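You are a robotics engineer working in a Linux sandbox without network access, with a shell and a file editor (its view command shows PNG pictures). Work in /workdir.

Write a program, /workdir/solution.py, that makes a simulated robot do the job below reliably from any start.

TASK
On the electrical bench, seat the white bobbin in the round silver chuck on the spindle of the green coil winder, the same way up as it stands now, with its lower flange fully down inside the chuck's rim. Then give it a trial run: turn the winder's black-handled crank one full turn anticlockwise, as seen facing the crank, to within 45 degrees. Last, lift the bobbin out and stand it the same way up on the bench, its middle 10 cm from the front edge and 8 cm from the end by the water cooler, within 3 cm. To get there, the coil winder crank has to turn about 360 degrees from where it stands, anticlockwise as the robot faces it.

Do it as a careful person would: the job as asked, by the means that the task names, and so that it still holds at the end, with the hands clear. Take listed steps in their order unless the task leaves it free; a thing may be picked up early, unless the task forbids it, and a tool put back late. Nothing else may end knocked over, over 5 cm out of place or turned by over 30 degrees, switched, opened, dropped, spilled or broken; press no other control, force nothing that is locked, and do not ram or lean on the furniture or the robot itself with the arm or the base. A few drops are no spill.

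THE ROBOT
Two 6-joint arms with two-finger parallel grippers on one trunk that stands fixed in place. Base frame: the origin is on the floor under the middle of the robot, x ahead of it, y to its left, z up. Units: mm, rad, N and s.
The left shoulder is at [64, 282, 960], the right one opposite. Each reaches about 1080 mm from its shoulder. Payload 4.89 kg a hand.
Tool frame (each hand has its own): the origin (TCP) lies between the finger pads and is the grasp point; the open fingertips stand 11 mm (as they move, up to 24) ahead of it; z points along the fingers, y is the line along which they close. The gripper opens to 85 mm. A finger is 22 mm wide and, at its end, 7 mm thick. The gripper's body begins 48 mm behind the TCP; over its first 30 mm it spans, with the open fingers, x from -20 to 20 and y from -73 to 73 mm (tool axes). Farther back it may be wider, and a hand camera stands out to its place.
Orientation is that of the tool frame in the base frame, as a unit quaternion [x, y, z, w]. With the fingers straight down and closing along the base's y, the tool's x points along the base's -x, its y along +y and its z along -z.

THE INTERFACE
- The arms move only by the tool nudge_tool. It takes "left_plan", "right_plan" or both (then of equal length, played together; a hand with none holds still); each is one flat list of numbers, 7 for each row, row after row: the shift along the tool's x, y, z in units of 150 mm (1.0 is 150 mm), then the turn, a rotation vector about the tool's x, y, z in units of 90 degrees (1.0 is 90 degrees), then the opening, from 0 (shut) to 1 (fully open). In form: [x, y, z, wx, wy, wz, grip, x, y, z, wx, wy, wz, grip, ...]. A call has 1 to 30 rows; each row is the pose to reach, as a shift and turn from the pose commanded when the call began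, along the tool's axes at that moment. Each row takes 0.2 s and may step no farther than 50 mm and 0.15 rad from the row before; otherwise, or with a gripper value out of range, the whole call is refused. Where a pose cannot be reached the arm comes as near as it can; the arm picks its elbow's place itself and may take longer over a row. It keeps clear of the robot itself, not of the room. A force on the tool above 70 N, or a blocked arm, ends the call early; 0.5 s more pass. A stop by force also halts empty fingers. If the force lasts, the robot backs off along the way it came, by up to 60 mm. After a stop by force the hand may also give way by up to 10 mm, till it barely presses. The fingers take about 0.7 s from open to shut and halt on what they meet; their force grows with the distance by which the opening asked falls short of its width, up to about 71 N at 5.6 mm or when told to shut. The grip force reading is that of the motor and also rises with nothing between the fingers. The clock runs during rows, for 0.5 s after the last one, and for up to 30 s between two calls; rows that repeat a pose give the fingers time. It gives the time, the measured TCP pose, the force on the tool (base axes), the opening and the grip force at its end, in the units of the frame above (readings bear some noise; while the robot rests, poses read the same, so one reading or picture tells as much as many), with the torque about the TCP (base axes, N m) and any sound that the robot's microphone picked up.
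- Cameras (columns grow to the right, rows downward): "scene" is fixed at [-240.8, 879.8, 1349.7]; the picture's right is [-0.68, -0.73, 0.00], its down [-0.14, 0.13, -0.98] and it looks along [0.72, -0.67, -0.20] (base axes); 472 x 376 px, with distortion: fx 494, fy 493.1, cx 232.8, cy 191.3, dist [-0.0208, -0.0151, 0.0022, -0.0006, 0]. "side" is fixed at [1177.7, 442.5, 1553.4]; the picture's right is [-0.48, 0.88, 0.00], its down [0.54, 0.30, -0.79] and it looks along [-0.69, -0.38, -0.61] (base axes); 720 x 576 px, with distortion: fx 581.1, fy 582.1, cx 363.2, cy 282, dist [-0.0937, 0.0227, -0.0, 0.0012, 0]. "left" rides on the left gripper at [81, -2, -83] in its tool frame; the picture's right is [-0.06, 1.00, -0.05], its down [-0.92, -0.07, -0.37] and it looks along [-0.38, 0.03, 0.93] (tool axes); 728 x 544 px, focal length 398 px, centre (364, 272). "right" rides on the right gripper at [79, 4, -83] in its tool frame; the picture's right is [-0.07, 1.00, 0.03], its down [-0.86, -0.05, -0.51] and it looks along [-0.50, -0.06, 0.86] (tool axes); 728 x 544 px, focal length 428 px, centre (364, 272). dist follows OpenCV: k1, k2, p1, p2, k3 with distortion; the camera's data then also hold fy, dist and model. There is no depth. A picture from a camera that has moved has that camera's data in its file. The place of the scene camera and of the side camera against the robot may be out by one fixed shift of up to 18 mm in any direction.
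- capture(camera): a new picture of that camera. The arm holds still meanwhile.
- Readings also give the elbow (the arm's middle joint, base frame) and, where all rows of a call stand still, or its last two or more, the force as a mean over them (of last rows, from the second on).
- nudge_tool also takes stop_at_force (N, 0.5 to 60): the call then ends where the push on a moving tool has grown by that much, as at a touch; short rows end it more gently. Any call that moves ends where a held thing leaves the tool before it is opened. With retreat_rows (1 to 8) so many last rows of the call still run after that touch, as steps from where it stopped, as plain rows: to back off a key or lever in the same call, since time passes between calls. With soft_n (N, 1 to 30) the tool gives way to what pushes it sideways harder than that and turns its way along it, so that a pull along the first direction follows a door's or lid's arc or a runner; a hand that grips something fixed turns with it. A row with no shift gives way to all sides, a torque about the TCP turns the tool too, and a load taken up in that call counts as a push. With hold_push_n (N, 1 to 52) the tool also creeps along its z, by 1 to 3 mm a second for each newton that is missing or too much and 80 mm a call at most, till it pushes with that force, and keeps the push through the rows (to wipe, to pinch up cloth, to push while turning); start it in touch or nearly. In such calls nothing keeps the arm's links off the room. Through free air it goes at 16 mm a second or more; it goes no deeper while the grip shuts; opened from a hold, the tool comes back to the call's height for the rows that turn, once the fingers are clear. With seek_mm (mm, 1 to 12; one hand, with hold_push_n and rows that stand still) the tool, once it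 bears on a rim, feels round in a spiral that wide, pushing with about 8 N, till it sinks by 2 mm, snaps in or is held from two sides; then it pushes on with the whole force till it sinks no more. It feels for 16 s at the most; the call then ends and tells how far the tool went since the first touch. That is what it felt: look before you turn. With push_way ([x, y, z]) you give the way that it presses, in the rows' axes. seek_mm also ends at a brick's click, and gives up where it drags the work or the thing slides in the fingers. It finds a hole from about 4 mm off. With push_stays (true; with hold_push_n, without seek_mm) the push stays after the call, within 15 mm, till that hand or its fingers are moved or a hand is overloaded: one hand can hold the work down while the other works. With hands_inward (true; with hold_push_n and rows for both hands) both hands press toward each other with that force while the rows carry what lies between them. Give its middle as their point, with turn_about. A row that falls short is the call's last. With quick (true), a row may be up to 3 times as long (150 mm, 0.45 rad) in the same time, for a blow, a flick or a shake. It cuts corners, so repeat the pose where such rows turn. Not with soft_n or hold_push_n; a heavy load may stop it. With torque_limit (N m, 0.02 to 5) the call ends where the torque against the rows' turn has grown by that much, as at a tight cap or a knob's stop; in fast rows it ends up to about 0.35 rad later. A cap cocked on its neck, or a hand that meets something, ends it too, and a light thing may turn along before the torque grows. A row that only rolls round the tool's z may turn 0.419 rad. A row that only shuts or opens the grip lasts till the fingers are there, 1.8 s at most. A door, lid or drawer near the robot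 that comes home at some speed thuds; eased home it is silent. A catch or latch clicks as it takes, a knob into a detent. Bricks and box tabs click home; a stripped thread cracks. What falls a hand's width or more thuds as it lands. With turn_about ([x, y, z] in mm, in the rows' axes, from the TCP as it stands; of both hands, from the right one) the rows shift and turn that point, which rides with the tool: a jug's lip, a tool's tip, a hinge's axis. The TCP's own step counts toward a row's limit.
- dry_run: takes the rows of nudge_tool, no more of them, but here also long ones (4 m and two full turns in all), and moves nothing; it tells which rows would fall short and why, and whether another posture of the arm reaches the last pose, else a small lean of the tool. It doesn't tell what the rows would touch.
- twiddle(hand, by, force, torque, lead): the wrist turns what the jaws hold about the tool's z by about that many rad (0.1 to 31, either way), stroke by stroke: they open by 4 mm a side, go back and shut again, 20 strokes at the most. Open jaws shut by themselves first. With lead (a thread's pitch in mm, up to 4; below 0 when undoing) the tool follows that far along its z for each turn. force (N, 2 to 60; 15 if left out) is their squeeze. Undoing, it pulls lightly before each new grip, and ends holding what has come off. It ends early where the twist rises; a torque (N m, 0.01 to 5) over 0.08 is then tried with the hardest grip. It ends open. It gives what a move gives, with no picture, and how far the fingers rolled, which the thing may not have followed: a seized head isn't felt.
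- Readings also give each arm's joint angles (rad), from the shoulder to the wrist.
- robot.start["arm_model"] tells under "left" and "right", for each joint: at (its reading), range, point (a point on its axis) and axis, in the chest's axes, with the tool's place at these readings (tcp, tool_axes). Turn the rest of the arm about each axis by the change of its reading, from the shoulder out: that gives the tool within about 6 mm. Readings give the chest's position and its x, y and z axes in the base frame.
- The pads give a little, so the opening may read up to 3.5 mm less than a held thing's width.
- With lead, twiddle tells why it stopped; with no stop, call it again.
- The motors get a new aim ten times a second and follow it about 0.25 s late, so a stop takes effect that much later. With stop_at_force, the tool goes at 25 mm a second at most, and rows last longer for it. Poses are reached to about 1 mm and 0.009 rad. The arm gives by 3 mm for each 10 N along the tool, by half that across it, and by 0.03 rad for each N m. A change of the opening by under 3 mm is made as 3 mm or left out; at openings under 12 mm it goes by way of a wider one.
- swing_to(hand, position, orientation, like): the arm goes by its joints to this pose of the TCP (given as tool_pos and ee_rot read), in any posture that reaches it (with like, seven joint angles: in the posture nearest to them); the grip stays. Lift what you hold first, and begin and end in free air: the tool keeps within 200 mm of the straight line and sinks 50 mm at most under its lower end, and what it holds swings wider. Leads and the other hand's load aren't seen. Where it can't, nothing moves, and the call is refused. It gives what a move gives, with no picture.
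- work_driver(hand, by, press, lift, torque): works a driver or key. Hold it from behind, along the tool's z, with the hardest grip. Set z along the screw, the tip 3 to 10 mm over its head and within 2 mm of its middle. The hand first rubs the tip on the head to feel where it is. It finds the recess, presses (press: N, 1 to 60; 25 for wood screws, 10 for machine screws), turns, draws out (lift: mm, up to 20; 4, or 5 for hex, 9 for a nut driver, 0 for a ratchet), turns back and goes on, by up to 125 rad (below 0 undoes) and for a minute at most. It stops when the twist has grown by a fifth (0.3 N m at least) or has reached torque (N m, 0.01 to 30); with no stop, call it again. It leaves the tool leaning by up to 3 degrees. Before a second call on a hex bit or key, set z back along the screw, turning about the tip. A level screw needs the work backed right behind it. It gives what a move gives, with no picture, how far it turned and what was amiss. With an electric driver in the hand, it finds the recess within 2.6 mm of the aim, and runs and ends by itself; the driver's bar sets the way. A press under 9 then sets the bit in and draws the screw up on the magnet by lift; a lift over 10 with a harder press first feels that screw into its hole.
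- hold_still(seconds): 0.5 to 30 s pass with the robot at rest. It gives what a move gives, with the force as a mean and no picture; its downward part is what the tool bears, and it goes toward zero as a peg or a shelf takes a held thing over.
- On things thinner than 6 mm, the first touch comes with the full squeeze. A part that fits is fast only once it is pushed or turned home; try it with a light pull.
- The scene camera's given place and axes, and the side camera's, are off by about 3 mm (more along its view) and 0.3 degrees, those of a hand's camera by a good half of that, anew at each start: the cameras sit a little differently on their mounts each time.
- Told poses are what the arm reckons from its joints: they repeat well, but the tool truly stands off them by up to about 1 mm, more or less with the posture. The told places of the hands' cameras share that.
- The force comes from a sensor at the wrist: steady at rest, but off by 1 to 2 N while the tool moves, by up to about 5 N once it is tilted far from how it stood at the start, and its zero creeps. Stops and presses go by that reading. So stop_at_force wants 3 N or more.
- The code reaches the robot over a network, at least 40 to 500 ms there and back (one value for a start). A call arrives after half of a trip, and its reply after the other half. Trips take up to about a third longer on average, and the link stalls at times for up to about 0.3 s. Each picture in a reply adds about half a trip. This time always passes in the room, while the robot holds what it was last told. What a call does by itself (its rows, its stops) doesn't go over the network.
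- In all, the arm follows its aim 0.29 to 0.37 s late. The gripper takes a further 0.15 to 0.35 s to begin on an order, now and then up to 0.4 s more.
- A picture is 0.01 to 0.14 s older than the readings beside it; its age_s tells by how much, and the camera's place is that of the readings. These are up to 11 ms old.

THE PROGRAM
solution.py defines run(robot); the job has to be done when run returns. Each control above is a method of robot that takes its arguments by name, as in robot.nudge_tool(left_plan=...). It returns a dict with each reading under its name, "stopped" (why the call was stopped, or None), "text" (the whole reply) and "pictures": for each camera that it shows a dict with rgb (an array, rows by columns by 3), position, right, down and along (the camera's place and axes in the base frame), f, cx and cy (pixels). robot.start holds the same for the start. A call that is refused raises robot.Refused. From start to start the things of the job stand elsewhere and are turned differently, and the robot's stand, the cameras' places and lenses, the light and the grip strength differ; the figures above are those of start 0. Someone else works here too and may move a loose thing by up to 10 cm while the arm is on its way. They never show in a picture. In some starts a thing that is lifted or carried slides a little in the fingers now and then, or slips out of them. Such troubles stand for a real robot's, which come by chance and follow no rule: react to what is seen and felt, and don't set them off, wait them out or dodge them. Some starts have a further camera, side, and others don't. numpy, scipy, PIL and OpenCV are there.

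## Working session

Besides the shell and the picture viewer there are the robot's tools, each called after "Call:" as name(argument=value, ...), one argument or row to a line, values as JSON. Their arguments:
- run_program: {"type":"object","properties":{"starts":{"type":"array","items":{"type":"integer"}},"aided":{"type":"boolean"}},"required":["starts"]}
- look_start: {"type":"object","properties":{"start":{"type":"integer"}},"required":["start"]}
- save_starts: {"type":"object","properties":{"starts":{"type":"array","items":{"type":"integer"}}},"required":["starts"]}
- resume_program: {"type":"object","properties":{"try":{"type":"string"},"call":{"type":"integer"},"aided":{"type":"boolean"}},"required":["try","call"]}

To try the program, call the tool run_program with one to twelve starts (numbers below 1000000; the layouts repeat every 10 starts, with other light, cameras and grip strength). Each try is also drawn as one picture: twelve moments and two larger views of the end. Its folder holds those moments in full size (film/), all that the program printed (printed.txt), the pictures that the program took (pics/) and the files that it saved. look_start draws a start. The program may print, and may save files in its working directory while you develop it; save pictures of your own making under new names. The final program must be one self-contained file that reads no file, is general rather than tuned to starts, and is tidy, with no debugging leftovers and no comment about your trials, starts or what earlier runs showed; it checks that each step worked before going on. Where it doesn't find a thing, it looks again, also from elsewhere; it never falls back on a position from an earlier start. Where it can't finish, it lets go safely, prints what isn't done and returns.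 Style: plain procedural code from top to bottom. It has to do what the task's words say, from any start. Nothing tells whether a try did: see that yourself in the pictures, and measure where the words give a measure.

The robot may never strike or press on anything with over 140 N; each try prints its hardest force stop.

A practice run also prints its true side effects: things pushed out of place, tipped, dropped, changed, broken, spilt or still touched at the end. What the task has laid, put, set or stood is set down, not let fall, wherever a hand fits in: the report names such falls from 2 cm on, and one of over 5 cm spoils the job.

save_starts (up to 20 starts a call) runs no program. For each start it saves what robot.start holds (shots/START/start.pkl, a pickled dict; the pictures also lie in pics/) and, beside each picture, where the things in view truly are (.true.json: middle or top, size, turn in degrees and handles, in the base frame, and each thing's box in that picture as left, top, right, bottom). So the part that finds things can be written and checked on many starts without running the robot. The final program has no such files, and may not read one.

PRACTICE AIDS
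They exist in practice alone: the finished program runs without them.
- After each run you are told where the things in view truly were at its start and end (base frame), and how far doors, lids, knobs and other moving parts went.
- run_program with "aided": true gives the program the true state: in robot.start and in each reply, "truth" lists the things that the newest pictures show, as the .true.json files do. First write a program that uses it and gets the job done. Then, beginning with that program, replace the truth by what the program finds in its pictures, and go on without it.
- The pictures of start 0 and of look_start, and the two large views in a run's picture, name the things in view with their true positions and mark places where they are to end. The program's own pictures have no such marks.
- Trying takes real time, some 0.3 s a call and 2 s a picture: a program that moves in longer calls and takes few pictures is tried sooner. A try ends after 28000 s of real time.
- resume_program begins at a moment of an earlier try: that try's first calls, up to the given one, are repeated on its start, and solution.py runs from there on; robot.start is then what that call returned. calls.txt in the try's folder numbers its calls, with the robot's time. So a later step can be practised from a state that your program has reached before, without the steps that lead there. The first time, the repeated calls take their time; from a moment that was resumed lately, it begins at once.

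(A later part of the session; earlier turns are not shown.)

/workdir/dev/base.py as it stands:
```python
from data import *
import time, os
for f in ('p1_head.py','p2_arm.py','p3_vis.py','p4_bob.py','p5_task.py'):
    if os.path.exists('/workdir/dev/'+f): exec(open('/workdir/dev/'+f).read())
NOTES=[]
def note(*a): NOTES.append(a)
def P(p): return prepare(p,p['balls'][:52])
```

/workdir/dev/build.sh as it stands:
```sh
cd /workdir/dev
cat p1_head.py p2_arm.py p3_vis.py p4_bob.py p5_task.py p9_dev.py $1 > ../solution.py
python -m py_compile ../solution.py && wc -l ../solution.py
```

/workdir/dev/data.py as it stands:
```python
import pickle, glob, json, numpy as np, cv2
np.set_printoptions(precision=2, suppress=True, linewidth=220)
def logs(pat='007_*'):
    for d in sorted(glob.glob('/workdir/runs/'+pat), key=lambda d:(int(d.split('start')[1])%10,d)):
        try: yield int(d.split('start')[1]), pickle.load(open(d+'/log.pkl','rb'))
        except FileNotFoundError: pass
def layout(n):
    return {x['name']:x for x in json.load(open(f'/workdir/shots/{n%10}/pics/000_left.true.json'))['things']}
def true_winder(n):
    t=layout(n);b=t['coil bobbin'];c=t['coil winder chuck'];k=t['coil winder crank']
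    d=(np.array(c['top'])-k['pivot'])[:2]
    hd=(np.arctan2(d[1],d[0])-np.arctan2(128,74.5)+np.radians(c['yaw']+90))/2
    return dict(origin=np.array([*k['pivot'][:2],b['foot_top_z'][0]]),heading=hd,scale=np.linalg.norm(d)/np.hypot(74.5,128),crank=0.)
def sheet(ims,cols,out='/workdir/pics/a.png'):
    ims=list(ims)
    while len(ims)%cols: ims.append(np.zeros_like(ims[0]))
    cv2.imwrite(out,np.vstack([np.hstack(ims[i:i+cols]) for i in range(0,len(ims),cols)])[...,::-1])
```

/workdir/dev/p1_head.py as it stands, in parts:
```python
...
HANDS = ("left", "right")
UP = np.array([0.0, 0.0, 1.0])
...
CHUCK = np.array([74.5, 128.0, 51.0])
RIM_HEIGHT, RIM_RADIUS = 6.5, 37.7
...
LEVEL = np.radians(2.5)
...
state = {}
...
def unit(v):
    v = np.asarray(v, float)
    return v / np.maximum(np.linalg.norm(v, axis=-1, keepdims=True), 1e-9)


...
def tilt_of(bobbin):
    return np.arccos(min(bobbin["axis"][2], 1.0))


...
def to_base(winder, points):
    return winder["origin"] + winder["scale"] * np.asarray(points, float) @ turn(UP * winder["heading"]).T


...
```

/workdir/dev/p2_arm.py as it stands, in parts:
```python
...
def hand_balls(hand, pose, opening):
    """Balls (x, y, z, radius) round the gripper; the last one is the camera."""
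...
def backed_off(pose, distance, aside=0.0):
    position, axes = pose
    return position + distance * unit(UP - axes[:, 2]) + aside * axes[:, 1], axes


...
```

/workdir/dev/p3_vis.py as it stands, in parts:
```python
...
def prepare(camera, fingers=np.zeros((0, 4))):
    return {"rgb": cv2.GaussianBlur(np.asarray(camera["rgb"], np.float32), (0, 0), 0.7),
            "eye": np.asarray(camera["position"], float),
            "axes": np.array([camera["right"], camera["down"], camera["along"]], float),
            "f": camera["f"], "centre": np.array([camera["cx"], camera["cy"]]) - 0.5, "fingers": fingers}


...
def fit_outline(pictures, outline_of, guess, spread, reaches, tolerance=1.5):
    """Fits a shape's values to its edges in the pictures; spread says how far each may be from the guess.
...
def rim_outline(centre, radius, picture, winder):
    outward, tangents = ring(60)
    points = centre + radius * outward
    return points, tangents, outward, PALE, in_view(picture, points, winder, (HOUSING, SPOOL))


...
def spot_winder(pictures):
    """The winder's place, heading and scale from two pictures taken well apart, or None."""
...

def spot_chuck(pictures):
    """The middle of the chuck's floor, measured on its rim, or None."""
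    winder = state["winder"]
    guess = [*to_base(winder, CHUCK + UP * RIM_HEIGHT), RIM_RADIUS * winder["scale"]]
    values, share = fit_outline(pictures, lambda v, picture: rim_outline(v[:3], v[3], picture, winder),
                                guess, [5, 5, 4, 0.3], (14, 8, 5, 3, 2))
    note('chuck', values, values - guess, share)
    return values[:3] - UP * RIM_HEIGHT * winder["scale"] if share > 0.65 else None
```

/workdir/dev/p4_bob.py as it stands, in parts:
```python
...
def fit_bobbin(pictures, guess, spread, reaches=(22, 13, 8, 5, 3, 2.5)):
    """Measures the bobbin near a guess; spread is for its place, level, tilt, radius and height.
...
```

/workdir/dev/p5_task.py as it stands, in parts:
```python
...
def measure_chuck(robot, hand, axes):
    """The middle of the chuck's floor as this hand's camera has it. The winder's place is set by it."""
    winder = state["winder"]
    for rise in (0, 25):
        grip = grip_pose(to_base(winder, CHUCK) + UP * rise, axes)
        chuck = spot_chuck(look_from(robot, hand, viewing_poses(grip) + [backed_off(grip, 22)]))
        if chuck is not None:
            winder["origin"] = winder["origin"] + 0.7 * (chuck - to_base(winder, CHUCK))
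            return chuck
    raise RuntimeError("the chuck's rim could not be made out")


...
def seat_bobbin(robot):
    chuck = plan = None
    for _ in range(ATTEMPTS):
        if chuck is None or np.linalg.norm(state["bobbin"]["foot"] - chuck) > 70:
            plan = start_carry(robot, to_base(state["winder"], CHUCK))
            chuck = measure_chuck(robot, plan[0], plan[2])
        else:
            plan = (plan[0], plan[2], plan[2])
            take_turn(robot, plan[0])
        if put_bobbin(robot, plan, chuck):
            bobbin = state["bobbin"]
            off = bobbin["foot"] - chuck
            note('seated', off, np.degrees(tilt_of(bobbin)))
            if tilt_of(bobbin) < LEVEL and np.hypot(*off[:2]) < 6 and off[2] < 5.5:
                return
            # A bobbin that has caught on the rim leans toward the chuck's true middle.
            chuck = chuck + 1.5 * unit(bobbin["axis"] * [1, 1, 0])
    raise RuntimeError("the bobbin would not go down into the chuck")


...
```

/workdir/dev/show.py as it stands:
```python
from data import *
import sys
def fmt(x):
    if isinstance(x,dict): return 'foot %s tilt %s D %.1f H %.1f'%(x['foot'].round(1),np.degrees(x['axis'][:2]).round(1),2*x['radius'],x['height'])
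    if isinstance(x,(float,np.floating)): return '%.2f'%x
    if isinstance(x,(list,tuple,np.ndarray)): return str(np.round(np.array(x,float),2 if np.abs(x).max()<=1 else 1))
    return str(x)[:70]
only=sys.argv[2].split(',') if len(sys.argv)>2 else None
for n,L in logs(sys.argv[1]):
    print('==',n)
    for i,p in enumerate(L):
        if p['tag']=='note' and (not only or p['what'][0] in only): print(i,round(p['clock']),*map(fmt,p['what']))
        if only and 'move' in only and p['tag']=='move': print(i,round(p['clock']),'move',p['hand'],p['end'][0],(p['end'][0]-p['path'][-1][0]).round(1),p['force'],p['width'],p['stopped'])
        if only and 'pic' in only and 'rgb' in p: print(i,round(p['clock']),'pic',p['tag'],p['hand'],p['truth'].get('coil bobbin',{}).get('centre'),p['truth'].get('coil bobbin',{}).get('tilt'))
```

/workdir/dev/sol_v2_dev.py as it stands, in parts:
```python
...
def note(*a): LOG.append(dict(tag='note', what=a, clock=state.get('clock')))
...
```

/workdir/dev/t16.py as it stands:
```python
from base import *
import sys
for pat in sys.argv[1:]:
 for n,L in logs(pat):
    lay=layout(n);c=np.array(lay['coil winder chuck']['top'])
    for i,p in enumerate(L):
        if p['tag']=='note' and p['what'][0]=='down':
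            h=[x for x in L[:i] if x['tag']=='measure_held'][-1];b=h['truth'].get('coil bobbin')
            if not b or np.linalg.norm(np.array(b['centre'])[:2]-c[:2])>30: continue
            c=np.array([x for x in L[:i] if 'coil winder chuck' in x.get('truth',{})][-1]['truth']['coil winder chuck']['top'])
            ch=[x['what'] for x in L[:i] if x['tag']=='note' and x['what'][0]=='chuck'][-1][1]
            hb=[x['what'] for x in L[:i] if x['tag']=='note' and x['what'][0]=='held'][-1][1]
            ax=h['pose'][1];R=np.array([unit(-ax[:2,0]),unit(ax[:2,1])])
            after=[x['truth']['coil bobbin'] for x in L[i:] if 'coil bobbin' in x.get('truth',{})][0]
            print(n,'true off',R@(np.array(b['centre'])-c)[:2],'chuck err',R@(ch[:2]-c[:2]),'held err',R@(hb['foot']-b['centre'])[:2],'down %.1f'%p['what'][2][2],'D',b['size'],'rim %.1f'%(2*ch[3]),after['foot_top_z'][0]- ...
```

Call:
run_program(
  starts=[3010,4121,5232,6343,7454,8565,9676,10787,11898,12909,313131,727273],
)

```text
start 3010: the program ran to its end; ended at 213 s after 103 calls; force stops 0; side effects: none; picture: runs/027_start3010/film.png
truly, at the start (base frame, mm): coil bobbin middle [783.0, 302.0, 929.0], turned -149.0 degrees; coil winder chuck top [814.0, 151.0, 958.0], turned -86.0 degrees; coil winder crank middle [720.0, 16.0, 1028.0], turned to -0.0 degrees (shut 0.0, open 360.0); cartridge fuse middle [683.0, 373.0, 944.0], turned -60.0 degrees; cartridge fuse middle [663.0, 467.0, 944.0], turned -86.0 degrees; coil winder zero button middle [801.0, 22.0, 1058.0], slid to -0.0 (shut 0.0, open 4.0); cartridge fuse middle [659.0, 522.0, 944.0], turned -86.0 degrees
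truly, at the end (base frame, mm): coil bobbin middle [666.0, -101.0, 929.0], turned -111.0 degrees; coil winder chuck top [814.0, 151.0, 958.0], turned -86.0 degrees; coil winder crank middle [721.0, 14.0, 1028.0], turned to 357.4 degrees (shut 0.0, open 360.0)
truly, parts that move: coil winder crank turns from 0 (shut) to 360 (open) degrees: -0 at the start, -0.5 to 357.4 on the way, 357.4 at the end; coil winder zero button slides from 0 (shut) to 4 (open) mm: -0 at the start, -0 to -0 on the way, -0 at the end; coil winder spindle turns from 0 (shut) to 360 (open) degrees: -0 at the start, -2.1 to 1429.7 on the way, 1429.6 at the end; coil winder supply spool turns from 0 (shut) to 360 (open) degrees: 0 at the start, 0 to 668.2 on the way, 668.2 at the end; fuse tester test button slides from 0 (shut) to 4 (open) mm: -0 at the start, -0 to -0 on the way, -0 at the end; electrical bench pliers drawer slides from 0 (shut) to 348 (open) mm: 0 at the start, 0 to 0 on the way, 0 at the end; electrical bench bobbins drawer slides from 0 (shut) to 348 (open) mm: 0 at the start, 0 to 0 on the way, 0 at the end

start 4121: the program ran to its end; ended at 218 s after 153 calls; force stops 0; side effects: none; picture: runs/027_start4121/film.png
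truly, at the start (base frame, mm): coil bobbin middle [723.0, 106.0, 830.0], turned 111.0 degrees; coil winder chuck top [762.0, -44.0, 855.0], turned -142.0 degrees; coil winder crank middle [616.0, -42.0, 917.0], turned to -0.0 degrees (shut 0.0, open 360.0); coil winder zero button middle [661.0, -99.0, 943.0], slid to -0.0 (shut 0.0, open 4.0); coil winder spindle middle [762.0, -44.0, 852.0], turned to -0.0 degrees (shut 0.0, open 360.0)
truly, at the end (base frame, mm): coil bobbin middle [761.0, -45.0, 878.0], turned 66.0 degrees; coil winder chuck top [762.0, -44.0, 855.0], turned -142.0 degrees; coil winder crank middle [616.0, -42.0, 917.0], turned to 0.1 degrees (shut 0.0, open 360.0)
truly, parts that move: coil winder crank turns from 0 (shut) to 360 (open) degrees: -0 at the start, -0 to 0.1 on the way, 0.1 at the end; coil winder zero button slides from 0 (shut) to 4 (open) mm: -0 at the start, -0 to -0 on the way, -0 at the end; coil winder spindle turns from 0 (shut) to 360 (open) degrees: -0 at the start, -0 to 0.6 on the way, 0.6 at the end; coil winder supply spool turns from 0 (shut) to 360 (open) degrees: 0 at the start, 0 to 0.2 on the way, 0.2 at the end; fuse tester test button slides from 0 (shut) to 4 (open) mm: -0 at the start, -0 to -0 on the way, -0 at the end; electrical bench pliers drawer slides from 0 (shut) to 309 (open) mm: 48.2 at the start, 48.2 to 48.2 on the way, 48.2 at the end
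Not done: seat the bobbin in the chuck; turn the crank; stand the bobbin on the bench; see that the crank has stayed at one turn. Reason: the bobbin would not go down into the chuck

start 5232: the program ran to its end; ended at 217 s after 107 calls; force stops 0; side effects: none; picture: runs/027_start5232/film.png
truly, at the start (base frame, mm): coil bobbin middle [691.0, 143.0, 918.0], turned 74.0 degrees; coil winder chuck top [837.0, 83.0, 946.0], turned -89.0 degrees; coil winder crank middle [740.0, -45.0, 1014.0], turned to -0.0 degrees (shut 0.0, open 360.0); cartridge fuse middle [694.0, 298.0, 932.0], turned -64.0 degrees; coil winder zero button middle [819.0, -43.0, 1043.0], slid to -0.0 (shut 0.0, open 4.0)
truly, at the end (base frame, mm): coil bobbin middle [679.0, -155.0, 918.0], turned 46.0 degrees; coil winder chuck top [837.0, 83.0, 946.0], turned -89.0 degrees; coil winder crank middle [740.0, -46.0, 1014.0], turned to 356.7 degrees (shut 0.0, open 360.0)
truly, parts that move: coil winder crank turns from 0 (shut) to 360 (open) degrees: -0 at the start, -0.5 to 356.7 on the way, 356.7 at the end; coil winder zero button slides from 0 (shut) to 4 (open) mm: -0 at the start, -0 to -0 on the way, -0 at the end; coil winder spindle turns from 0 (shut) to 360 (open) degrees: -0 at the start, -2 to 1426.9 on the way, 1426.9 at the end; coil winder supply spool turns from 0 (shut) to 360 (open) degrees: 0 at the start, 0 to 726.7 on the way, 726.7 at the end; fuse tester test button slides from 0 (shut) to 4 (open) mm: -0 at the start, -0 to -0 on the way, -0 at the end; electrical bench pliers drawer slides from 0 (shut) to 340 (open) mm: 0 at the start, 0 to 0 on the way, 0 at the end; electrical bench bobbins drawer slides from 0 (shut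) to 340 (open) mm: 0 at the start, 0 to 0 on the way, 0 at the end

start 6343: the program ran to its end; ended at 216 s after 103 calls; force stops 0; side effects: none; picture: runs/027_start6343/film.png
truly, at the start (base frame, mm): coil bobbin middle [746.0, 114.0, 806.0], turned 136.0 degrees; coil winder chuck top [950.0, 101.0, 832.0], turned -84.0 degrees; coil winder crank middle [873.0, -19.0, 893.0], turned to -0.0 degrees (shut 0.0, open 360.0); cartridge fuse middle [815.0, 323.0, 821.0], turned -84.0 degrees; cartridge fuse middle [810.0, 371.0, 821.0], turned -84.0 degrees; cartridge fuse middle [805.0, 419.0, 821.0], turned -84.0 degrees
truly, at the end (base frame, mm): coil bobbin middle [834.0, -109.0, 806.0], turned 176.0 degrees; coil winder chuck top [950.0, 101.0, 832.0], turned -84.0 degrees; coil winder crank middle [873.0, -18.0, 893.0], turned to 362.0 degrees (shut 0.0, open 360.0)
truly, parts that move: coil winder crank turns from 0 (shut) to 360 (open) degrees: -0 at the start, -0 to 362 on the way, 362 at the end; coil winder spindle turns from 0 (shut) to 360 (open) degrees: -0 at the start, -0 to 1447.9 on the way, 1447.9 at the end; coil winder supply spool turns from 0 (shut) to 360 (open) degrees: 0 at the start, 0 to 537.8 on the way, 537.8 at the end; coil winder zero button slides from 0 (shut) to 4 (open) mm: -0 at the start, -0 to -0 on the way, -0 at the end; fuse tester test button slides from 0 (shut) to 4 (open) mm: -0 at the start, -0 to -0 on the way, -0 at the end; electrical bench pliers drawer slides from 0 (shut) to 303 (open) mm: 48.1 at the start, 48.1 to 48.1 on the way, 48.1 at the end; electrical bench bobbins drawer slides from 0 (shut) to 303 (open) mm: 0 at the start, 0 to 0 on the way, 0 at the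 end

start 7454: the program ran to its end; ended at 214 s after 104 calls; force stops 0; side effects: none; picture: runs/027_start7454/film.png
truly, at the start (base frame, mm): coil bobbin middle [682.0, 184.0, 829.0], turned 106.0 degrees; coil winder chuck top [828.0, 101.0, 855.0], turned -89.0 degrees; coil winder crank middle [738.0, -16.0, 918.0], turned to -0.0 degrees (shut 0.0, open 360.0); cartridge fuse middle [709.0, 308.0, 844.0], turned -125.0 degrees; cartridge fuse middle [709.0, 390.0, 844.0], turned -89.0 degrees; coil winder zero button middle [810.0, -15.0, 945.0], slid to -0.0 (shut 0.0, open 4.0); cartridge fuse middle [708.0, 443.0, 844.0], turned -89.0 degrees; cartridge fuse middle [708.0, 495.0, 844.0], turned -89.0 degrees
truly, at the end (base frame, mm): coil bobbin middle [691.0, -106.0, 829.0], turned 147.0 degrees; coil winder chuck top [828.0, 101.0, 855.0], turned -89.0 degrees; coil winder crank middle [738.0, -17.0, 918.0], turned to 358.2 degrees (shut 0.0, open 360.0)
truly, parts that move: coil winder crank turns from 0 (shut) to 360 (open) degrees: -0 at the start, -0 to 358.2 on the way, 358.2 at the end; coil winder zero button slides from 0 (shut) to 4 (open) mm: -0 at the start, -0 to -0 on the way, -0 at the end; coil winder spindle turns from 0 (shut) to 360 (open) degrees: -0 at the start, -0 to 1432.8 on the way, 1432.8 at the end; coil winder supply spool turns from 0 (shut) to 360 (open) degrees: 0 at the start, 0 to 204.7 on the way, 204.7 at the end; fuse tester test button slides from 0 (shut) to 4 (open) mm: -0 at the start, -0 to -0 on the way, -0 at the end; electrical bench pliers drawer slides from 0 (shut) to 313 (open) mm: 59.9 at the start, 59.9 to 59.9 on the way, 59.9 at the end; electrical bench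 bobbins drawer slides from 0 (shut) to 313 (open) mm: 0 at the start, 0 to 0 on the way, 0 at the end

start 8565: the program ran to its end; ended at 245 s after 117 calls; force stops 0; side effects: none; picture: runs/027_start8565/film.png
truly, at the start (base frame, mm): coil bobbin middle [663.0, 109.0, 914.0], turned 94.0 degrees; coil winder chuck top [818.0, -51.0, 943.0], turned -95.0 degrees; coil winder crank middle [707.0, -168.0, 1011.0], turned to -0.0 degrees (shut 0.0, open 360.0); cartridge fuse middle [714.0, 221.0, 929.0], turned -95.0 degrees; cartridge fuse middle [719.0, 277.0, 929.0], turned -95.0 degrees; cartridge fuse middle [724.0, 332.0, 929.0], turned -95.0 degrees; coil winder zero button middle [786.0, -174.0, 1040.0], slid to -0.0 (shut 0.0, open 4.0); cartridge fuse middle [728.0, 387.0, 929.0], turned -95.0 degrees; coil winder spindle middle [818.0, -51.0, 940.0], turned to -0.0 degrees (shut 0.0, open 360.0); fuse tester test button middle [879.0, 326.0, 939.0], slid to -0.0 (shut 0.0, open 4.0)
truly, at the end (base frame, mm): coil bobbin middle [633.0, -272.0, 914.0], turned 141.0 degrees; coil winder chuck top [818.0, -51.0, 943.0], turned -95.0 degrees; coil winder crank middle [707.0, -168.0, 1011.0], turned to 360.4 degrees (shut 0.0, open 360.0)
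truly, parts that move: coil winder crank turns from 0 (shut) to 360 (open) degrees: -0 at the start, -0 to 360.4 on the way, 360.4 at the end; coil winder zero button slides from 0 (shut) to 4 (open) mm: -0 at the start, -0 to -0 on the way, -0 at the end; coil winder spindle turns from 0 (shut) to 360 (open) degrees: -0 at the start, -0.1 to 1441.7 on the way, 1441.7 at the end; fuse tester test button slides from 0 (shut) to 4 (open) mm: -0 at the start, -0 to -0 on the way, -0 at the end; coil winder supply spool turns from 0 (shut) to 360 (open) degrees: 0 at the start, 0 to 630.8 on the way, 630.8 at the end; electrical bench pliers drawer slides from 0 (shut) to 341 (open) mm: 0 at the start, 0 to 0 on the way, 0 at the end; electrical bench bobbins drawer slides from 0 (shut) to 341 (open) mm: 0 at the start, 0 to 0 on the way, 0 at the end

start 9676: the program ran to its end; ended at 216 s after 103 calls; force stops 0; side effects: none; picture: runs/027_start9676/film.png
truly, at the start (base frame, mm): coil bobbin middle [652.0, 62.0, 846.0], turned 10.0 degrees; coil winder chuck top [839.0, 33.0, 872.0], turned -89.0 degrees; coil winder crank middle [750.0, -85.0, 935.0], turned to -0.0 degrees (shut 0.0, open 360.0); cartridge fuse middle [722.0, 230.0, 859.0], turned -115.0 degrees; cartridge fuse middle [716.0, 321.0, 859.0], turned -89.0 degrees; cartridge fuse middle [715.0, 372.0, 859.0], turned -89.0 degrees; cartridge fuse middle [714.0, 424.0, 859.0], turned -89.0 degrees; coil winder zero button middle [823.0, -83.0, 961.0], slid to -0.0 (shut 0.0, open 4.0); fuse tester test button middle [858.0, 382.0, 869.0], slid to -0.0 (shut 0.0, open 4.0); coil winder spindle middle [839.0, 33.0, 870.0], turned to -0.0 degrees (shut 0.0, open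 360.0); coil winder supply spool middle [915.0, 64.0, 869.0], turned to 0.0 degrees (shut 0.0, open 360.0)
truly, at the end (base frame, mm): coil bobbin middle [703.0, -175.0, 846.0], turned 58.0 degrees; coil winder chuck top [839.0, 33.0, 872.0], turned -89.0 degrees; coil winder crank middle [750.0, -83.0, 935.0], turned to 363.1 degrees (shut 0.0, open 360.0)
truly, parts that move: coil winder crank turns from 0 (shut) to 360 (open) degrees: -0 at the start, -0 to 363.1 on the way, 363.1 at the end; coil winder zero button slides from 0 (shut) to 4 (open) mm: -0 at the start, -0 to -0 on the way, -0 at the end; fuse tester test button slides from 0 (shut) to 4 (open) mm: -0 at the start, -0 to -0 on the way, -0 at the end; coil winder spindle turns from 0 (shut) to 360 (open) degrees: -0 at the start, -0 to 1452.3 on the way, 1452.3 at the end; coil winder supply spool turns from 0 (shut) to 360 (open) degrees: 0 at the start, 0 to 212.7 on the way, 212.7 at the end; electrical bench pliers drawer slides from 0 (shut) to 313 (open) mm: 0 at the start, 0 to 0 on the way, 0 at the end; electrical bench bobbins drawer slides from 0 (shut) to 313 (open) mm: 0 at the start, 0 to 0 on the way, 0 at the end

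start 10787: the program ran to its end; ended at 206 s after 103 calls; force stops 0; side effects: none; picture: runs/027_start10787/film.png
truly, at the start (base frame, mm): coil bobbin middle [721.0, 265.0, 847.0], turned 128.0 degrees; coil winder chuck top [807.0, 141.0, 872.0], turned -86.0 degrees; coil winder crank middle [722.0, 19.0, 935.0], turned to -0.0 degrees (shut 0.0, open 360.0); cartridge fuse middle [659.0, 349.0, 861.0], turned -67.0 degrees; cartridge fuse middle [672.0, 426.0, 861.0], turned -86.0 degrees; cartridge fuse middle [669.0, 478.0, 861.0], turned -86.0 degrees; cartridge fuse middle [665.0, 529.0, 861.0], turned -86.0 degrees; coil winder spindle middle [807.0, 141.0, 870.0], turned to -0.0 degrees (shut 0.0, open 360.0); coil winder zero button middle [795.0, 24.0, 962.0], slid to -0.0 (shut 0.0, open 4.0); fuse tester test button middle [812.0, 493.0, 869.0], slid to -0.0 (shut 0.0, open 4.0); coil winder supply spool middle [882.0, 175.0, 869.0], turned to 0.0 degrees (shut 0.0, open 360.0)
truly, at the end (base frame, mm): coil bobbin middle [678.0, -74.0, 847.0], turned -130.0 degrees; coil winder chuck top [807.0, 141.0, 872.0], turned -86.0 degrees; coil winder crank middle [721.0, 21.0, 935.0], turned to 364.3 degrees (shut 0.0, open 360.0)
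truly, parts that move: coil winder crank turns from 0 (shut) to 360 (open) degrees: -0 at the start, -0.7 to 364.3 on the way, 364.3 at the end; coil winder spindle turns from 0 (shut) to 360 (open) degrees: -0 at the start, -2.9 to 1457.1 on the way, 1457.1 at the end; coil winder zero button slides from 0 (shut) to 4 (open) mm: -0 at the start, -0 to -0 on the way, -0 at the end; fuse tester test button slides from 0 (shut) to 4 (open) mm: -0 at the start, -0 to -0 on the way, -0 at the end; coil winder supply spool turns from 0 (shut) to 360 (open) degrees: 0 at the start, 0 to 640.5 on the way, 640.5 at the end; electrical bench pliers drawer slides from 0 (shut) to 315 (open) mm: 60.2 at the start, 60.2 to 60.2 on the way, 60.2 at the end; electrical bench bobbins drawer slides from 0 (shut) to 315 (open) mm: 0 at the start, 0 to 0 on the way, 0 at the end

start 11898: the program ran to its end; ended at 235 s after 106 calls; force stops 0; side effects: none; picture: runs/027_start11898/film.png
truly, at the start (base frame, mm): coil bobbin middle [613.0, 185.0, 923.0], turned -139.0 degrees; coil winder chuck top [829.0, 36.0, 951.0], turned -92.0 degrees; coil winder crank middle [723.0, -86.0, 1020.0], turned to -0.0 degrees (shut 0.0, open 360.0); cartridge fuse middle [712.0, 306.0, 939.0], turned -92.0 degrees
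truly, at the end (base frame, mm): coil bobbin middle [655.0, -190.0, 923.0], turned -94.0 degrees; coil winder chuck top [829.0, 36.0, 951.0], turned -92.0 degrees; coil winder crank middle [723.0, -85.0, 1020.0], turned to 362.5 degrees (shut 0.0, open 360.0)
truly, parts that move: coil winder crank turns from 0 (shut) to 360 (open) degrees: -0 at the start, -0 to 362.5 on the way, 362.5 at the end; coil winder spindle turns from 0 (shut) to 360 (open) degrees: -0 at the start, -0 to 1450 on the way, 1450 at the end; coil winder supply spool turns from 0 (shut) to 360 (open) degrees: 0 at the start, 0 to 650.9 on the way, 650.9 at the end; coil winder zero button slides from 0 (shut) to 4 (open) mm: -0 at the start, -0 to -0 on the way, -0 at the end; fuse tester test button slides from 0 (shut) to 4 (open) mm: -0 at the start, -0 to -0 on the way, -0 at the end; electrical bench pliers drawer slides from 0 (shut) to 343 (open) mm: 30.6 at the start, 30.6 to 30.6 on the way, 30.6 at the end; electrical bench bobbins drawer slides from 0 (shut) to 343 (open) mm: 62.5 at the start, 62.5 to 62.5 on the way, 62.5 at the end

start 12909: the program ran to its end; ended at 222 s after 103 calls; force stops 0; side effects: none; picture: runs/027_start12909/film.png
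truly, at the start (base frame, mm): coil bobbin middle [605.0, -104.0, 906.0], turned -122.0 degrees; coil winder chuck top [840.0, -70.0, 934.0], turned -96.0 degrees; coil winder crank middle [729.0, -183.0, 1001.0], turned to -0.0 degrees (shut 0.0, open 360.0); electrical bench top top [1033.0, 998.0, 884.0], turned -96.0 degrees; cartridge fuse middle [725.0, 174.0, 920.0], turned -125.0 degrees; coil winder zero button middle [806.0, -191.0, 1030.0], slid to -0.0 (shut 0.0, open 4.0); cartridge fuse middle [749.0, 254.0, 920.0], turned -96.0 degrees; cartridge fuse middle [754.0, 307.0, 920.0], turned -96.0 degrees
truly, at the end (base frame, mm): coil bobbin middle [657.0, -280.0, 906.0], turned -95.0 degrees; coil winder chuck top [840.0, -70.0, 934.0], turned -96.0 degrees; coil winder crank middle [729.0, -184.0, 1001.0], turned to 358.0 degrees (shut 0.0, open 360.0); electrical bench top top [1033.0, 998.0, 884.0], turned -96.0 degrees
truly, parts that move: coil winder crank turns from 0 (shut) to 360 (open) degrees: -0 at the start, -0.3 to 358 on the way, 358 at the end; coil winder zero button slides from 0 (shut) to 4 (open) mm: -0 at the start, -0 to -0 on the way, -0 at the end; coil winder spindle turns from 0 (shut) to 360 (open) degrees: -0 at the start, -1.3 to 1432.2 on the way, 1432.1 at the end; coil winder supply spool turns from 0 (shut) to 360 (open) degrees: 0 at the start, 0 to 569.3 on the way, 569.3 at the end; fuse tester test button slides from 0 (shut) to 4 (open) mm: -0 at the start, -0 to -0 on the way, -0 at the end; electrical bench pliers drawer slides from 0 (shut) to 336 (open) mm: 0 at the start, 0 to 0 on the way, 0 at the end

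start 313131: the program ran to its end; ended at 213 s after 104 calls; force stops 0; side effects: none; picture: runs/027_start313131/film.png
truly, at the start (base frame, mm): coil bobbin middle [723.0, 106.0, 830.0], turned 111.0 degrees; coil winder chuck top [762.0, -44.0, 855.0], turned -142.0 degrees; coil winder crank middle [616.0, -42.0, 917.0], turned to -0.0 degrees (shut 0.0, open 360.0); coil winder zero button middle [661.0, -99.0, 943.0], slid to -0.0 (shut 0.0, open 4.0); cartridge fuse middle [879.0, 193.0, 843.0], turned -142.0 degrees; cartridge fuse middle [919.0, 224.0, 843.0], turned -142.0 degrees; coil winder spindle middle [762.0, -44.0, 852.0], turned to -0.0 degrees (shut 0.0, open 360.0); cartridge fuse middle [958.0, 255.0, 843.0], turned -142.0 degrees; coil winder supply spool middle [831.0, -86.0, 852.0], turned to 0.0 degrees (shut 0.0, open 360.0); cartridge fuse middle [997.0, 285.0, 843.0], turned -142.0 degrees
truly, at the end (base frame, mm): coil bobbin middle [517.0, -56.0, 830.0], turned 99.0 degrees; coil winder chuck top [762.0, -44.0, 855.0], turned -142.0 degrees; coil winder crank middle [615.0, -43.0, 917.0], turned to 357.1 degrees (shut 0.0, open 360.0)
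truly, parts that move: coil winder crank turns from 0 (shut) to 360 (open) degrees: -0 at the start, -0 to 357.1 on the way, 357.1 at the end; coil winder zero button slides from 0 (shut) to 4 (open) mm: -0 at the start, -0 to -0 on the way, -0 at the end; coil winder spindle turns from 0 (shut) to 360 (open) degrees: -0 at the start, -0 to 1428.5 on the way, 1428.5 at the end; coil winder supply spool turns from 0 (shut) to 360 (open) degrees: 0 at the start, 0 to 468.7 on the way, 468.4 at the end; fuse tester test button slides from 0 (shut) to 4 (open) mm: -0 at the start, -0 to -0 on the way, -0 at the end; electrical bench pliers drawer slides from 0 (shut) to 309 (open) mm: 48.2 at the start, 48.2 to 48.2 on the way, 48.2 at the end

start 727273: the program ran to its end; ended at 207 s after 104 calls; force stops 0; side effects: none; picture: runs/027_start727273/film.png
truly, at the start (base frame, mm): coil bobbin middle [746.0, 114.0, 806.0], turned 136.0 degrees; coil winder chuck top [950.0, 102.0, 832.0], turned -84.0 degrees; coil winder crank middle [873.0, -18.0, 893.0], turned to -0.0 degrees (shut 0.0, open 360.0); cartridge fuse middle [815.0, 323.0, 821.0], turned -84.0 degrees; cartridge fuse middle [810.0, 371.0, 821.0], turned -84.0 degrees; cartridge fuse middle [805.0, 419.0, 821.0], turned -84.0 degrees
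truly, at the end (base frame, mm): coil bobbin middle [831.0, -107.0, 806.0], turned 148.0 degrees; coil winder chuck top [950.0, 102.0, 832.0], turned -84.0 degrees; coil winder crank middle [873.0, -21.0, 893.0], turned to 354.5 degrees (shut 0.0, open 360.0)
truly, parts that move: coil winder crank turns from 0 (shut) to 360 (open) degrees: -0 at the start, -0 to 354.5 on the way, 354.5 at the end; coil winder spindle turns from 0 (shut) to 360 (open) degrees: -0 at the start, -0.1 to 1418.1 on the way, 1418.1 at the end; coil winder supply spool turns from 0 (shut) to 360 (open) degrees: 0 at the start, 0 to 586.3 on the way, 586.3 at the end; coil winder zero button slides from 0 (shut) to 4 (open) mm: -0 at the start, -0 to -0 on the way, -0 at the end; fuse tester test button slides from 0 (shut) to 4 (open) mm: -0 at the start, -0 to -0 on the way, -0 at the end; electrical bench pliers drawer slides from 0 (shut) to 303 (open) mm: 48.1 at the start, 48.1 to 48.1 on the way, 48.1 at the end; electrical bench bobbins drawer slides from 0 (shut) to 303 (open) mm: 0 at the start, 0 to 0 on the way, 0 at the end
```

```bash
cd /workdir/dev && cp ../solution.py final_v1.py && sh build.sh
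```

```text
1126 ../solution.py
```

Call:
run_program(
  starts=[4121],
  aided=true,
)

```text
start 4121: the program ran to its end; ended at 226 s after 109 calls; force stops 0; side effects: none; picture: runs/028_start4121/film.png
truly, at the start (base frame, mm): coil bobbin middle [723.0, 106.0, 830.0], turned 111.0 degrees; coil winder chuck top [762.0, -44.0, 855.0], turned -142.0 degrees; coil winder crank middle [616.0, -42.0, 917.0], turned to -0.0 degrees (shut 0.0, open 360.0); coil winder zero button middle [661.0, -99.0, 943.0], slid to -0.0 (shut 0.0, open 4.0); coil winder spindle middle [762.0, -44.0, 852.0], turned to -0.0 degrees (shut 0.0, open 360.0)
truly, at the end (base frame, mm): coil bobbin middle [511.0, -63.0, 830.0], turned 111.0 degrees; coil winder chuck top [762.0, -44.0, 855.0], turned -142.0 degrees; coil winder crank middle [615.0, -43.0, 917.0], turned to 356.7 degrees (shut 0.0, open 360.0)
truly, parts that move: coil winder crank turns from 0 (shut) to 360 (open) degrees: -0 at the start, -1.1 to 356.8 on the way, 356.7 at the end; coil winder zero button slides from 0 (shut) to 4 (open) mm: -0 at the start, -0 to -0 on the way, -0 at the end; coil winder spindle turns from 0 (shut) to 360 (open) degrees: -0 at the start, -4.4 to 1427.1 on the way, 1426.7 at the end; coil winder supply spool turns from 0 (shut) to 360 (open) degrees: 0 at the start, 0 to 660.1 on the way, 660.1 at the end; fuse tester test button slides from 0 (shut) to 4 (open) mm: -0 at the start, -0 to -0 on the way, -0 at the end; electrical bench pliers drawer slides from 0 (shut) to 309 (open) mm: 48.2 at the start, 48.2 to 48.2 on the way, 48.2 at the end
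```

```bash
cd /workdir/dev && python t16.py '028_*'; python show.py '028_*' chuck,confirm,held,down,seated,grip | cut -c1-170
```

```text
4121 true off [0.98 0.18] chuck err [ 2.29 -0.33] held err [ 1.68 -0.19] down 3.6 D [51.0, 51.0, 41.0] rim 68.3 0.0 0
== 4121
15 19 chuck [761.3 -45.7 851.8  34.3] [-2.4 -3.1  1.7  0.3] 0.64
22 26 chuck [761.3 -46.2 856.4  34.2] [-2.4 -3.5  6.4  0.1] 0.99
28 31 confirm foot [722.9 105.5 809.8] tilt [ 0.1 -0.2] D 50.3 H 38.7 0.99 [-8.5  2.4 11.5]
35 39 grip 48.80 18.40
39 43 held foot [760.6 -46.3 875.8] tilt [0.5 0.4] D 50.3 H 39.7 1.00 [-0.2 -0.  -1. ]
42 45 held foot [761.5 -46.6 864.5] tilt [0.2 0.1] D 50.3 H 39.7 0.99 [-0.29 -0.04  0.12]
44 48 down stopped in row 10 (left hand): the force on the tool changed by as muc [-0.4  0.3  3.6] [0.2 0.6 1.3]
51 56 confirm foot [760.8 -46.5 855.1] tilt [ 0.1 -0.2] D 50.3 H 38.7 0.99 [-0.4 -0.3  4.5]
52 56 seated [-0.4 -0.3  4.5] 0.18
107 179 confirm foot [760.7 -47.  854.7] tilt [-0.1  0. ] D 50.3 H 38.7 1.00 [-0.12 -0.54 -0.42]
114 188 grip 49.90 19.50
118 197 held foot [510.8 -62.6 828.4] tilt [-0.1 -0.4] D 50.3 H 39.8 0.99 [-0.41  0.61 -0.08]
121 199 held foot [511.5 -64.  816.5] tilt [-0.3  0.4] D 50.3 H 39.8 1.00 [-0.09  0.33 -0.47]
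123 202 down stopped in row 9 (left hand): the force on the tool changed by as much [0.2 0.2 5.7] [0.6 0.5 1.1]
130 212 confirm foot [511.4 -64.1 809.5] tilt [ 0.2 -0.2] D 50.3 H 38.7 1.00 [ 0.4 -0.5  6.8]
```

```bash
cd /workdir/dev && ls ../runs/027_start4121/pics | grep png | tr '\n' ' '; cat ../runs/027_start4121/pics/$(ls ../runs/027_start4121/pics | grep json | grep -v true | sed -n 7p) | head -c 900; python show.py '028_*' winder,corner,bobbin | head -4
```

```text
000_left.png 000_right.png 000_scene.png 000_side.png 004_left.png 005_right.png 009_left.png 012_left.png 014_left.png 017_left.png 019_left.png 021_left.png 024_left.png 028_left.png 030_left.png 036_left.png 039_left.png 041_left.png 043_left.png 046_left.png 048_left.png 052_left.png 054_left.png 061_left.png 063_left.png 065_left.png 068_left.png 070_left.png 073_left.png 076_left.png 079_left.png 085_left.png 087_left.png 090_left.png 092_left.png 094_left.png 097_left.png 100_left.png 103_left.png 109_left.png 111_left.png 113_left.png 116_left.png 118_left.png 120_left.png 124_left.png 126_left.png 132_left.png 134_left.png 136_left.png 139_left.png 141_left.png 143_left.png 147_left.png 149_left.png 155_left.png 157_left.png 159_left.png 161_left.png 164_left.png 166_left.png 169_left.png 171_left.png 177_left.png 179_left.png {"position": [822.0, 59.6, 1026.1], "right": [0.987, -0.1571, 0.0345], "down": [-0.1404, -0.7364, 0.6619], "along": [-0.0786, -0.658, -0.7488], "f": 413.5, "cx": 364.0, "cy": 272.0, "age_s": 0.023}== 4121
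4 5 winder [631.2 -60.9 798.2  -0.9   0.9] 0.65 0.82
6 5 corner [-191.4 -192. ] 0.78
7 5 bobbin foot [731.4 103.1 798.3] tilt [ 0.5 -0.7] D 52.1 H 38.9 [0.49 1.   0.49 0.42 0.41]
```

```bash
cd /workdir/dev && cat > t17.py <<'E'
from base import *
L=next(logs('028_*'))[1];pics=[x for x in L if 'rgb' in x]
state.update([x for x in pics if x['tag']=='measure_chuck'][0]['st'])
ref={h:next(x for x in pics if x['hand']==h) for h in HANDS}
def load(k,h='left',width=70):
    b='/workdir/runs/027_start4121/pics/%03d_%s'%(k,h);c=json.load(open(b+'.json'));c['rgb']=cv2.imread(b+'.png')[...,::-1]
    r=ref[h];C0=np.array([r['right'],r['down'],r['along']]).T;C=np.array([c['right'],c['down'],c['along']]).T
    ax=C@C0.T@r['pose'][1];pos=np.array(c['position'])-ax@state['arms'][h]['eye']
    return prepare(c,hand_balls(h,(pos,ax),width)[:-4])
w=spot_winder([load(4,width=85),load(5,'right',85)]);print(NOTES[-1],true_winder(1));state['winder']=dict(w,crank=0.)
ps=[load(k) for k in (9,12,14)];ch=spot_chuck(ps);print(NOTES[-1])
state['winder']['origin']=w['origin']+.7*(ch-to_base(w,CHUCK));state.update(radius=25.15,height=38.7)
for a,b in((36,39),(61,63),(85,87),(109,111),(132,134),(155,157),(177,179)):
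    bb,s=fit_bobbin([load(a),load(b)],{'foot':ch,'axis':UP},(8, 6, 0.15, 0.05, 0.3));print(a,bb['foot']-ch,np.degrees(bb['axis'][:2]),s)
E
python t17.py
```

```text
('winder', array([631.17, -60.83, 798.11,  -0.91,   0.9 ]), np.float64(0.6524216524216524), np.float64(0.8195516618699844)) {'origin': array([631., -62., 809.]), 'heading': np.float64(-0.9073578152836776), 'scale': np.float64(0.892835446257562), 'crank': 0.0}
('chuck', array([761.36, -45.81, 851.65,  34.35]), array([-2.35, -3.18,  1.61,  0.29]), np.float64(0.6555555555555556))
36 [ 0.51 -0.73  8.95] [ 0.03 -0.06] 1.0
61 [-0.36 -1.69  9.16] [-0.06 -0.04] 1.0
85 [-1.04 -3.73 12.23] [1.22 6.96] 0.98989898989899
109 [-1.1  -1.46  9.25] [ 0.01 -0.02] 0.9906542056074766
132 [-0.97 -2.87 12.1 ] [1.   6.53] 0.98989898989899
155 [-0.99 -1.29  8.94] [-0.02  0.06] 1.0
177 [-1.58 -2.96 12.05] [3.01 5.52] 0.98989898989899
```

```bash
cd /workdir/dev && python show.py '028_*' push | cut -c1-90; cat > t18.py <<'E'
from base import *
R=[]
for pat in ('013_*','015_*','018_*','025_*','026_*','028_*'):
  for n,L in logs(pat):
    pics=[x for x in L if 'rgb' in x];N=lambda k:[p['what'] for p in L if p['tag']=='note' and p['what'][0]==k]
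    c=np.array([x for x in pics if 'coil winder chuck' in x['truth']][-1]['truth']['coil winder chuck']['top'])
    mc=[x for x in pics if x['tag']=='measure_chuck'];w=mc[0]['st']['winder'];tw=true_winder(n)
    ch=N('chuck')[-1][1][:3]-UP*RIM_HEIGHT*w['scale']
    i=max(i for i,p in enumerate(L) if p['tag']=='note' and p['what'][0]=='seated');b=L[i-1]['what'][1]['foot']
    state.update(mc[0]['st']);ps=[P(x) for x in mc[:3]]
    fits=[fit_outline(ps, lambda v, picture: rim_outline(v[:3], v[3], picture, w),[*to_base(w, CHUCK + UP * (RIM_HEIGHT+dz)), RIM_RADIUS * w["scale"]], [5, 5, 4, 0.3], (14, 8, 5, 3, 2)) for dz in (0,8,-8)]
    v,s=max(fits,key=lambda f:f[1])
    R.append([*(to_base(w,CHUCK)-c),*(ch-c),*(b-c),*(v[:3]-UP*RIM_HEIGHT*w['scale']-c),w['scale']/tw['scale']-1,s,fits[0][1],N('winder')[0][2]])
R=np.array(R);print(len(R));print('mean',R.mean(0));print('sd  ',R.std(0));print('max ',np.abs(R).max(0));print(R[:,-3:].min(0));print(np.corrcoef(R[:,[2,5,8,12]].T));print(R[-1])
E
python t18.py
```

```text
== 4121
63 83 push [32.7 31.7] 0.00 [-0.8  1.6  9.5] 20.00 None
65 85 push [63.7 61.7] 0.00 [0.7 2.7 9.9] 20.00 None
67 88 push [90. 87.] 0.00 [-0.7  2.8 10.9] 20.00 None
71 102 push [118.  120.5] 0.74 [-2.8  4.   6.4] 20.30 None
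73 104 push [149. 153.] 0.00 [-6.4  3.3 12. ] 20.30 None
77 119 push [184. 186.] 0.00 [-2.2  2.3  4.1] 20.30 None
79 121 push [210. 212.] 0.00 [0.3 2.7 4.3] 20.30 None
83 135 push [243.  243.5] 0.00 [4.4 6.4 2.2] 20.00 None
85 138 push [270. 271.] 0.00 [0.  1.3 0.2] 20.00 None
89 152 push [302. 296.] 0.00 [-0.2 -4.9 -1.4] 20.30 None
91 155 push [333.  324.5] 2.95 [-10.5  -8.5   4.9] 20.30 None
93 157 push [360. 356.] 7.75 [-8.5 -2.5 21. ] 20.30 None
51
mean [ 0.07 -0.17 -2.23 -0.91  0.45 -0.01 -0.91  0.61  2.52 -0.87  0.4  -0.1   0.    0.9   0.89  0.91]
sd   [2.63 1.4  2.77 1.29 1.37 1.79 1.4  1.48 1.8  1.29 1.4  1.83 0.01 0.05 0.06 0.08]
max  [ 5.79  3.19 10.78  3.82  3.57  4.42  3.85  4.04  6.42  3.82  3.57  4.09  0.02  0.99  0.98  1.  ]
[0.8  0.64 0.65]
[[ 1.    0.38  0.23 -0.74]
 [ 0.38  1.    0.93  0.02]
 [ 0.23  0.93  1.    0.2 ]
 [-0.74  0.02  0.2   1.  ]]
[  1.71   1.34 -10.78  -0.73  -2.2   -4.42  -1.17  -2.5    0.1   -0.79  -2.12  -4.09   0.01   0.94   0.64   0.65]
```

```bash
cd /workdir/dev && python - <<'E'
def sub(f,*pairs):
    s=open(f).read()
    for a,b in pairs:
        assert s.count(a)==1,(f,a)
        s=s.replace(a,b)
    open(f,'w').write(s)
s=open('p3_vis.py').read();a=s.index('def spot_chuck')
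open('p3_vis.py','w').write(s[:a]+'''def spot_chuck(pictures, winder):
    """The middle of the chuck's floor, measured on its rim, or None."""
    def outline(values, picture):
        return rim_outline(values[:3], values[3], picture, winder)

    guesses = [[*to_base(winder, CHUCK + UP * (RIM_HEIGHT + rise)), RIM_RADIUS * winder["scale"]]
               for rise in (0, 7, -7, 14)]
    values, share = max((fit_outline(pictures, outline, guess, [5, 5, 4, 0.3], (14, 8, 5, 3, 2)) for guess in guesses),
                        key=lambda fit: fit[1])
    note('chuck', values, values - guesses[0], share)
    return values[:3] - UP * RIM_HEIGHT * winder["scale"] if share > 0.7 else None
''')
sub('p5_task.py',('[backed_off(grip, 22)]))','[backed_off(grip, 22)]), winder)'),('0.7 * (chuck - to_base','0.8 * (chuck - to_base'),
('''            if tilt_of(bobbin) < LEVEL and np.hypot(*off[:2]) < 6 and off[2] < 5.5:
                return
            # A bobbin that has caught on the rim leans toward the chuck's true middle.
            chuck = chuck + 1.5 * unit(bobbin["axis"] * [1, 1, 0])
''','''            if tilt_of(bobbin) > LEVEL:
                # A bobbin that has caught on the rim leans toward the chuck's true middle.
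                chuck = chuck + 1.5 * unit(bobbin["axis"] * [1, 1, 0])
            elif np.hypot(*off[:2]) < 6 and off[2] < 10:
                return
'''))
E
sh build.sh
```

```text
1129 ../solution.py
```

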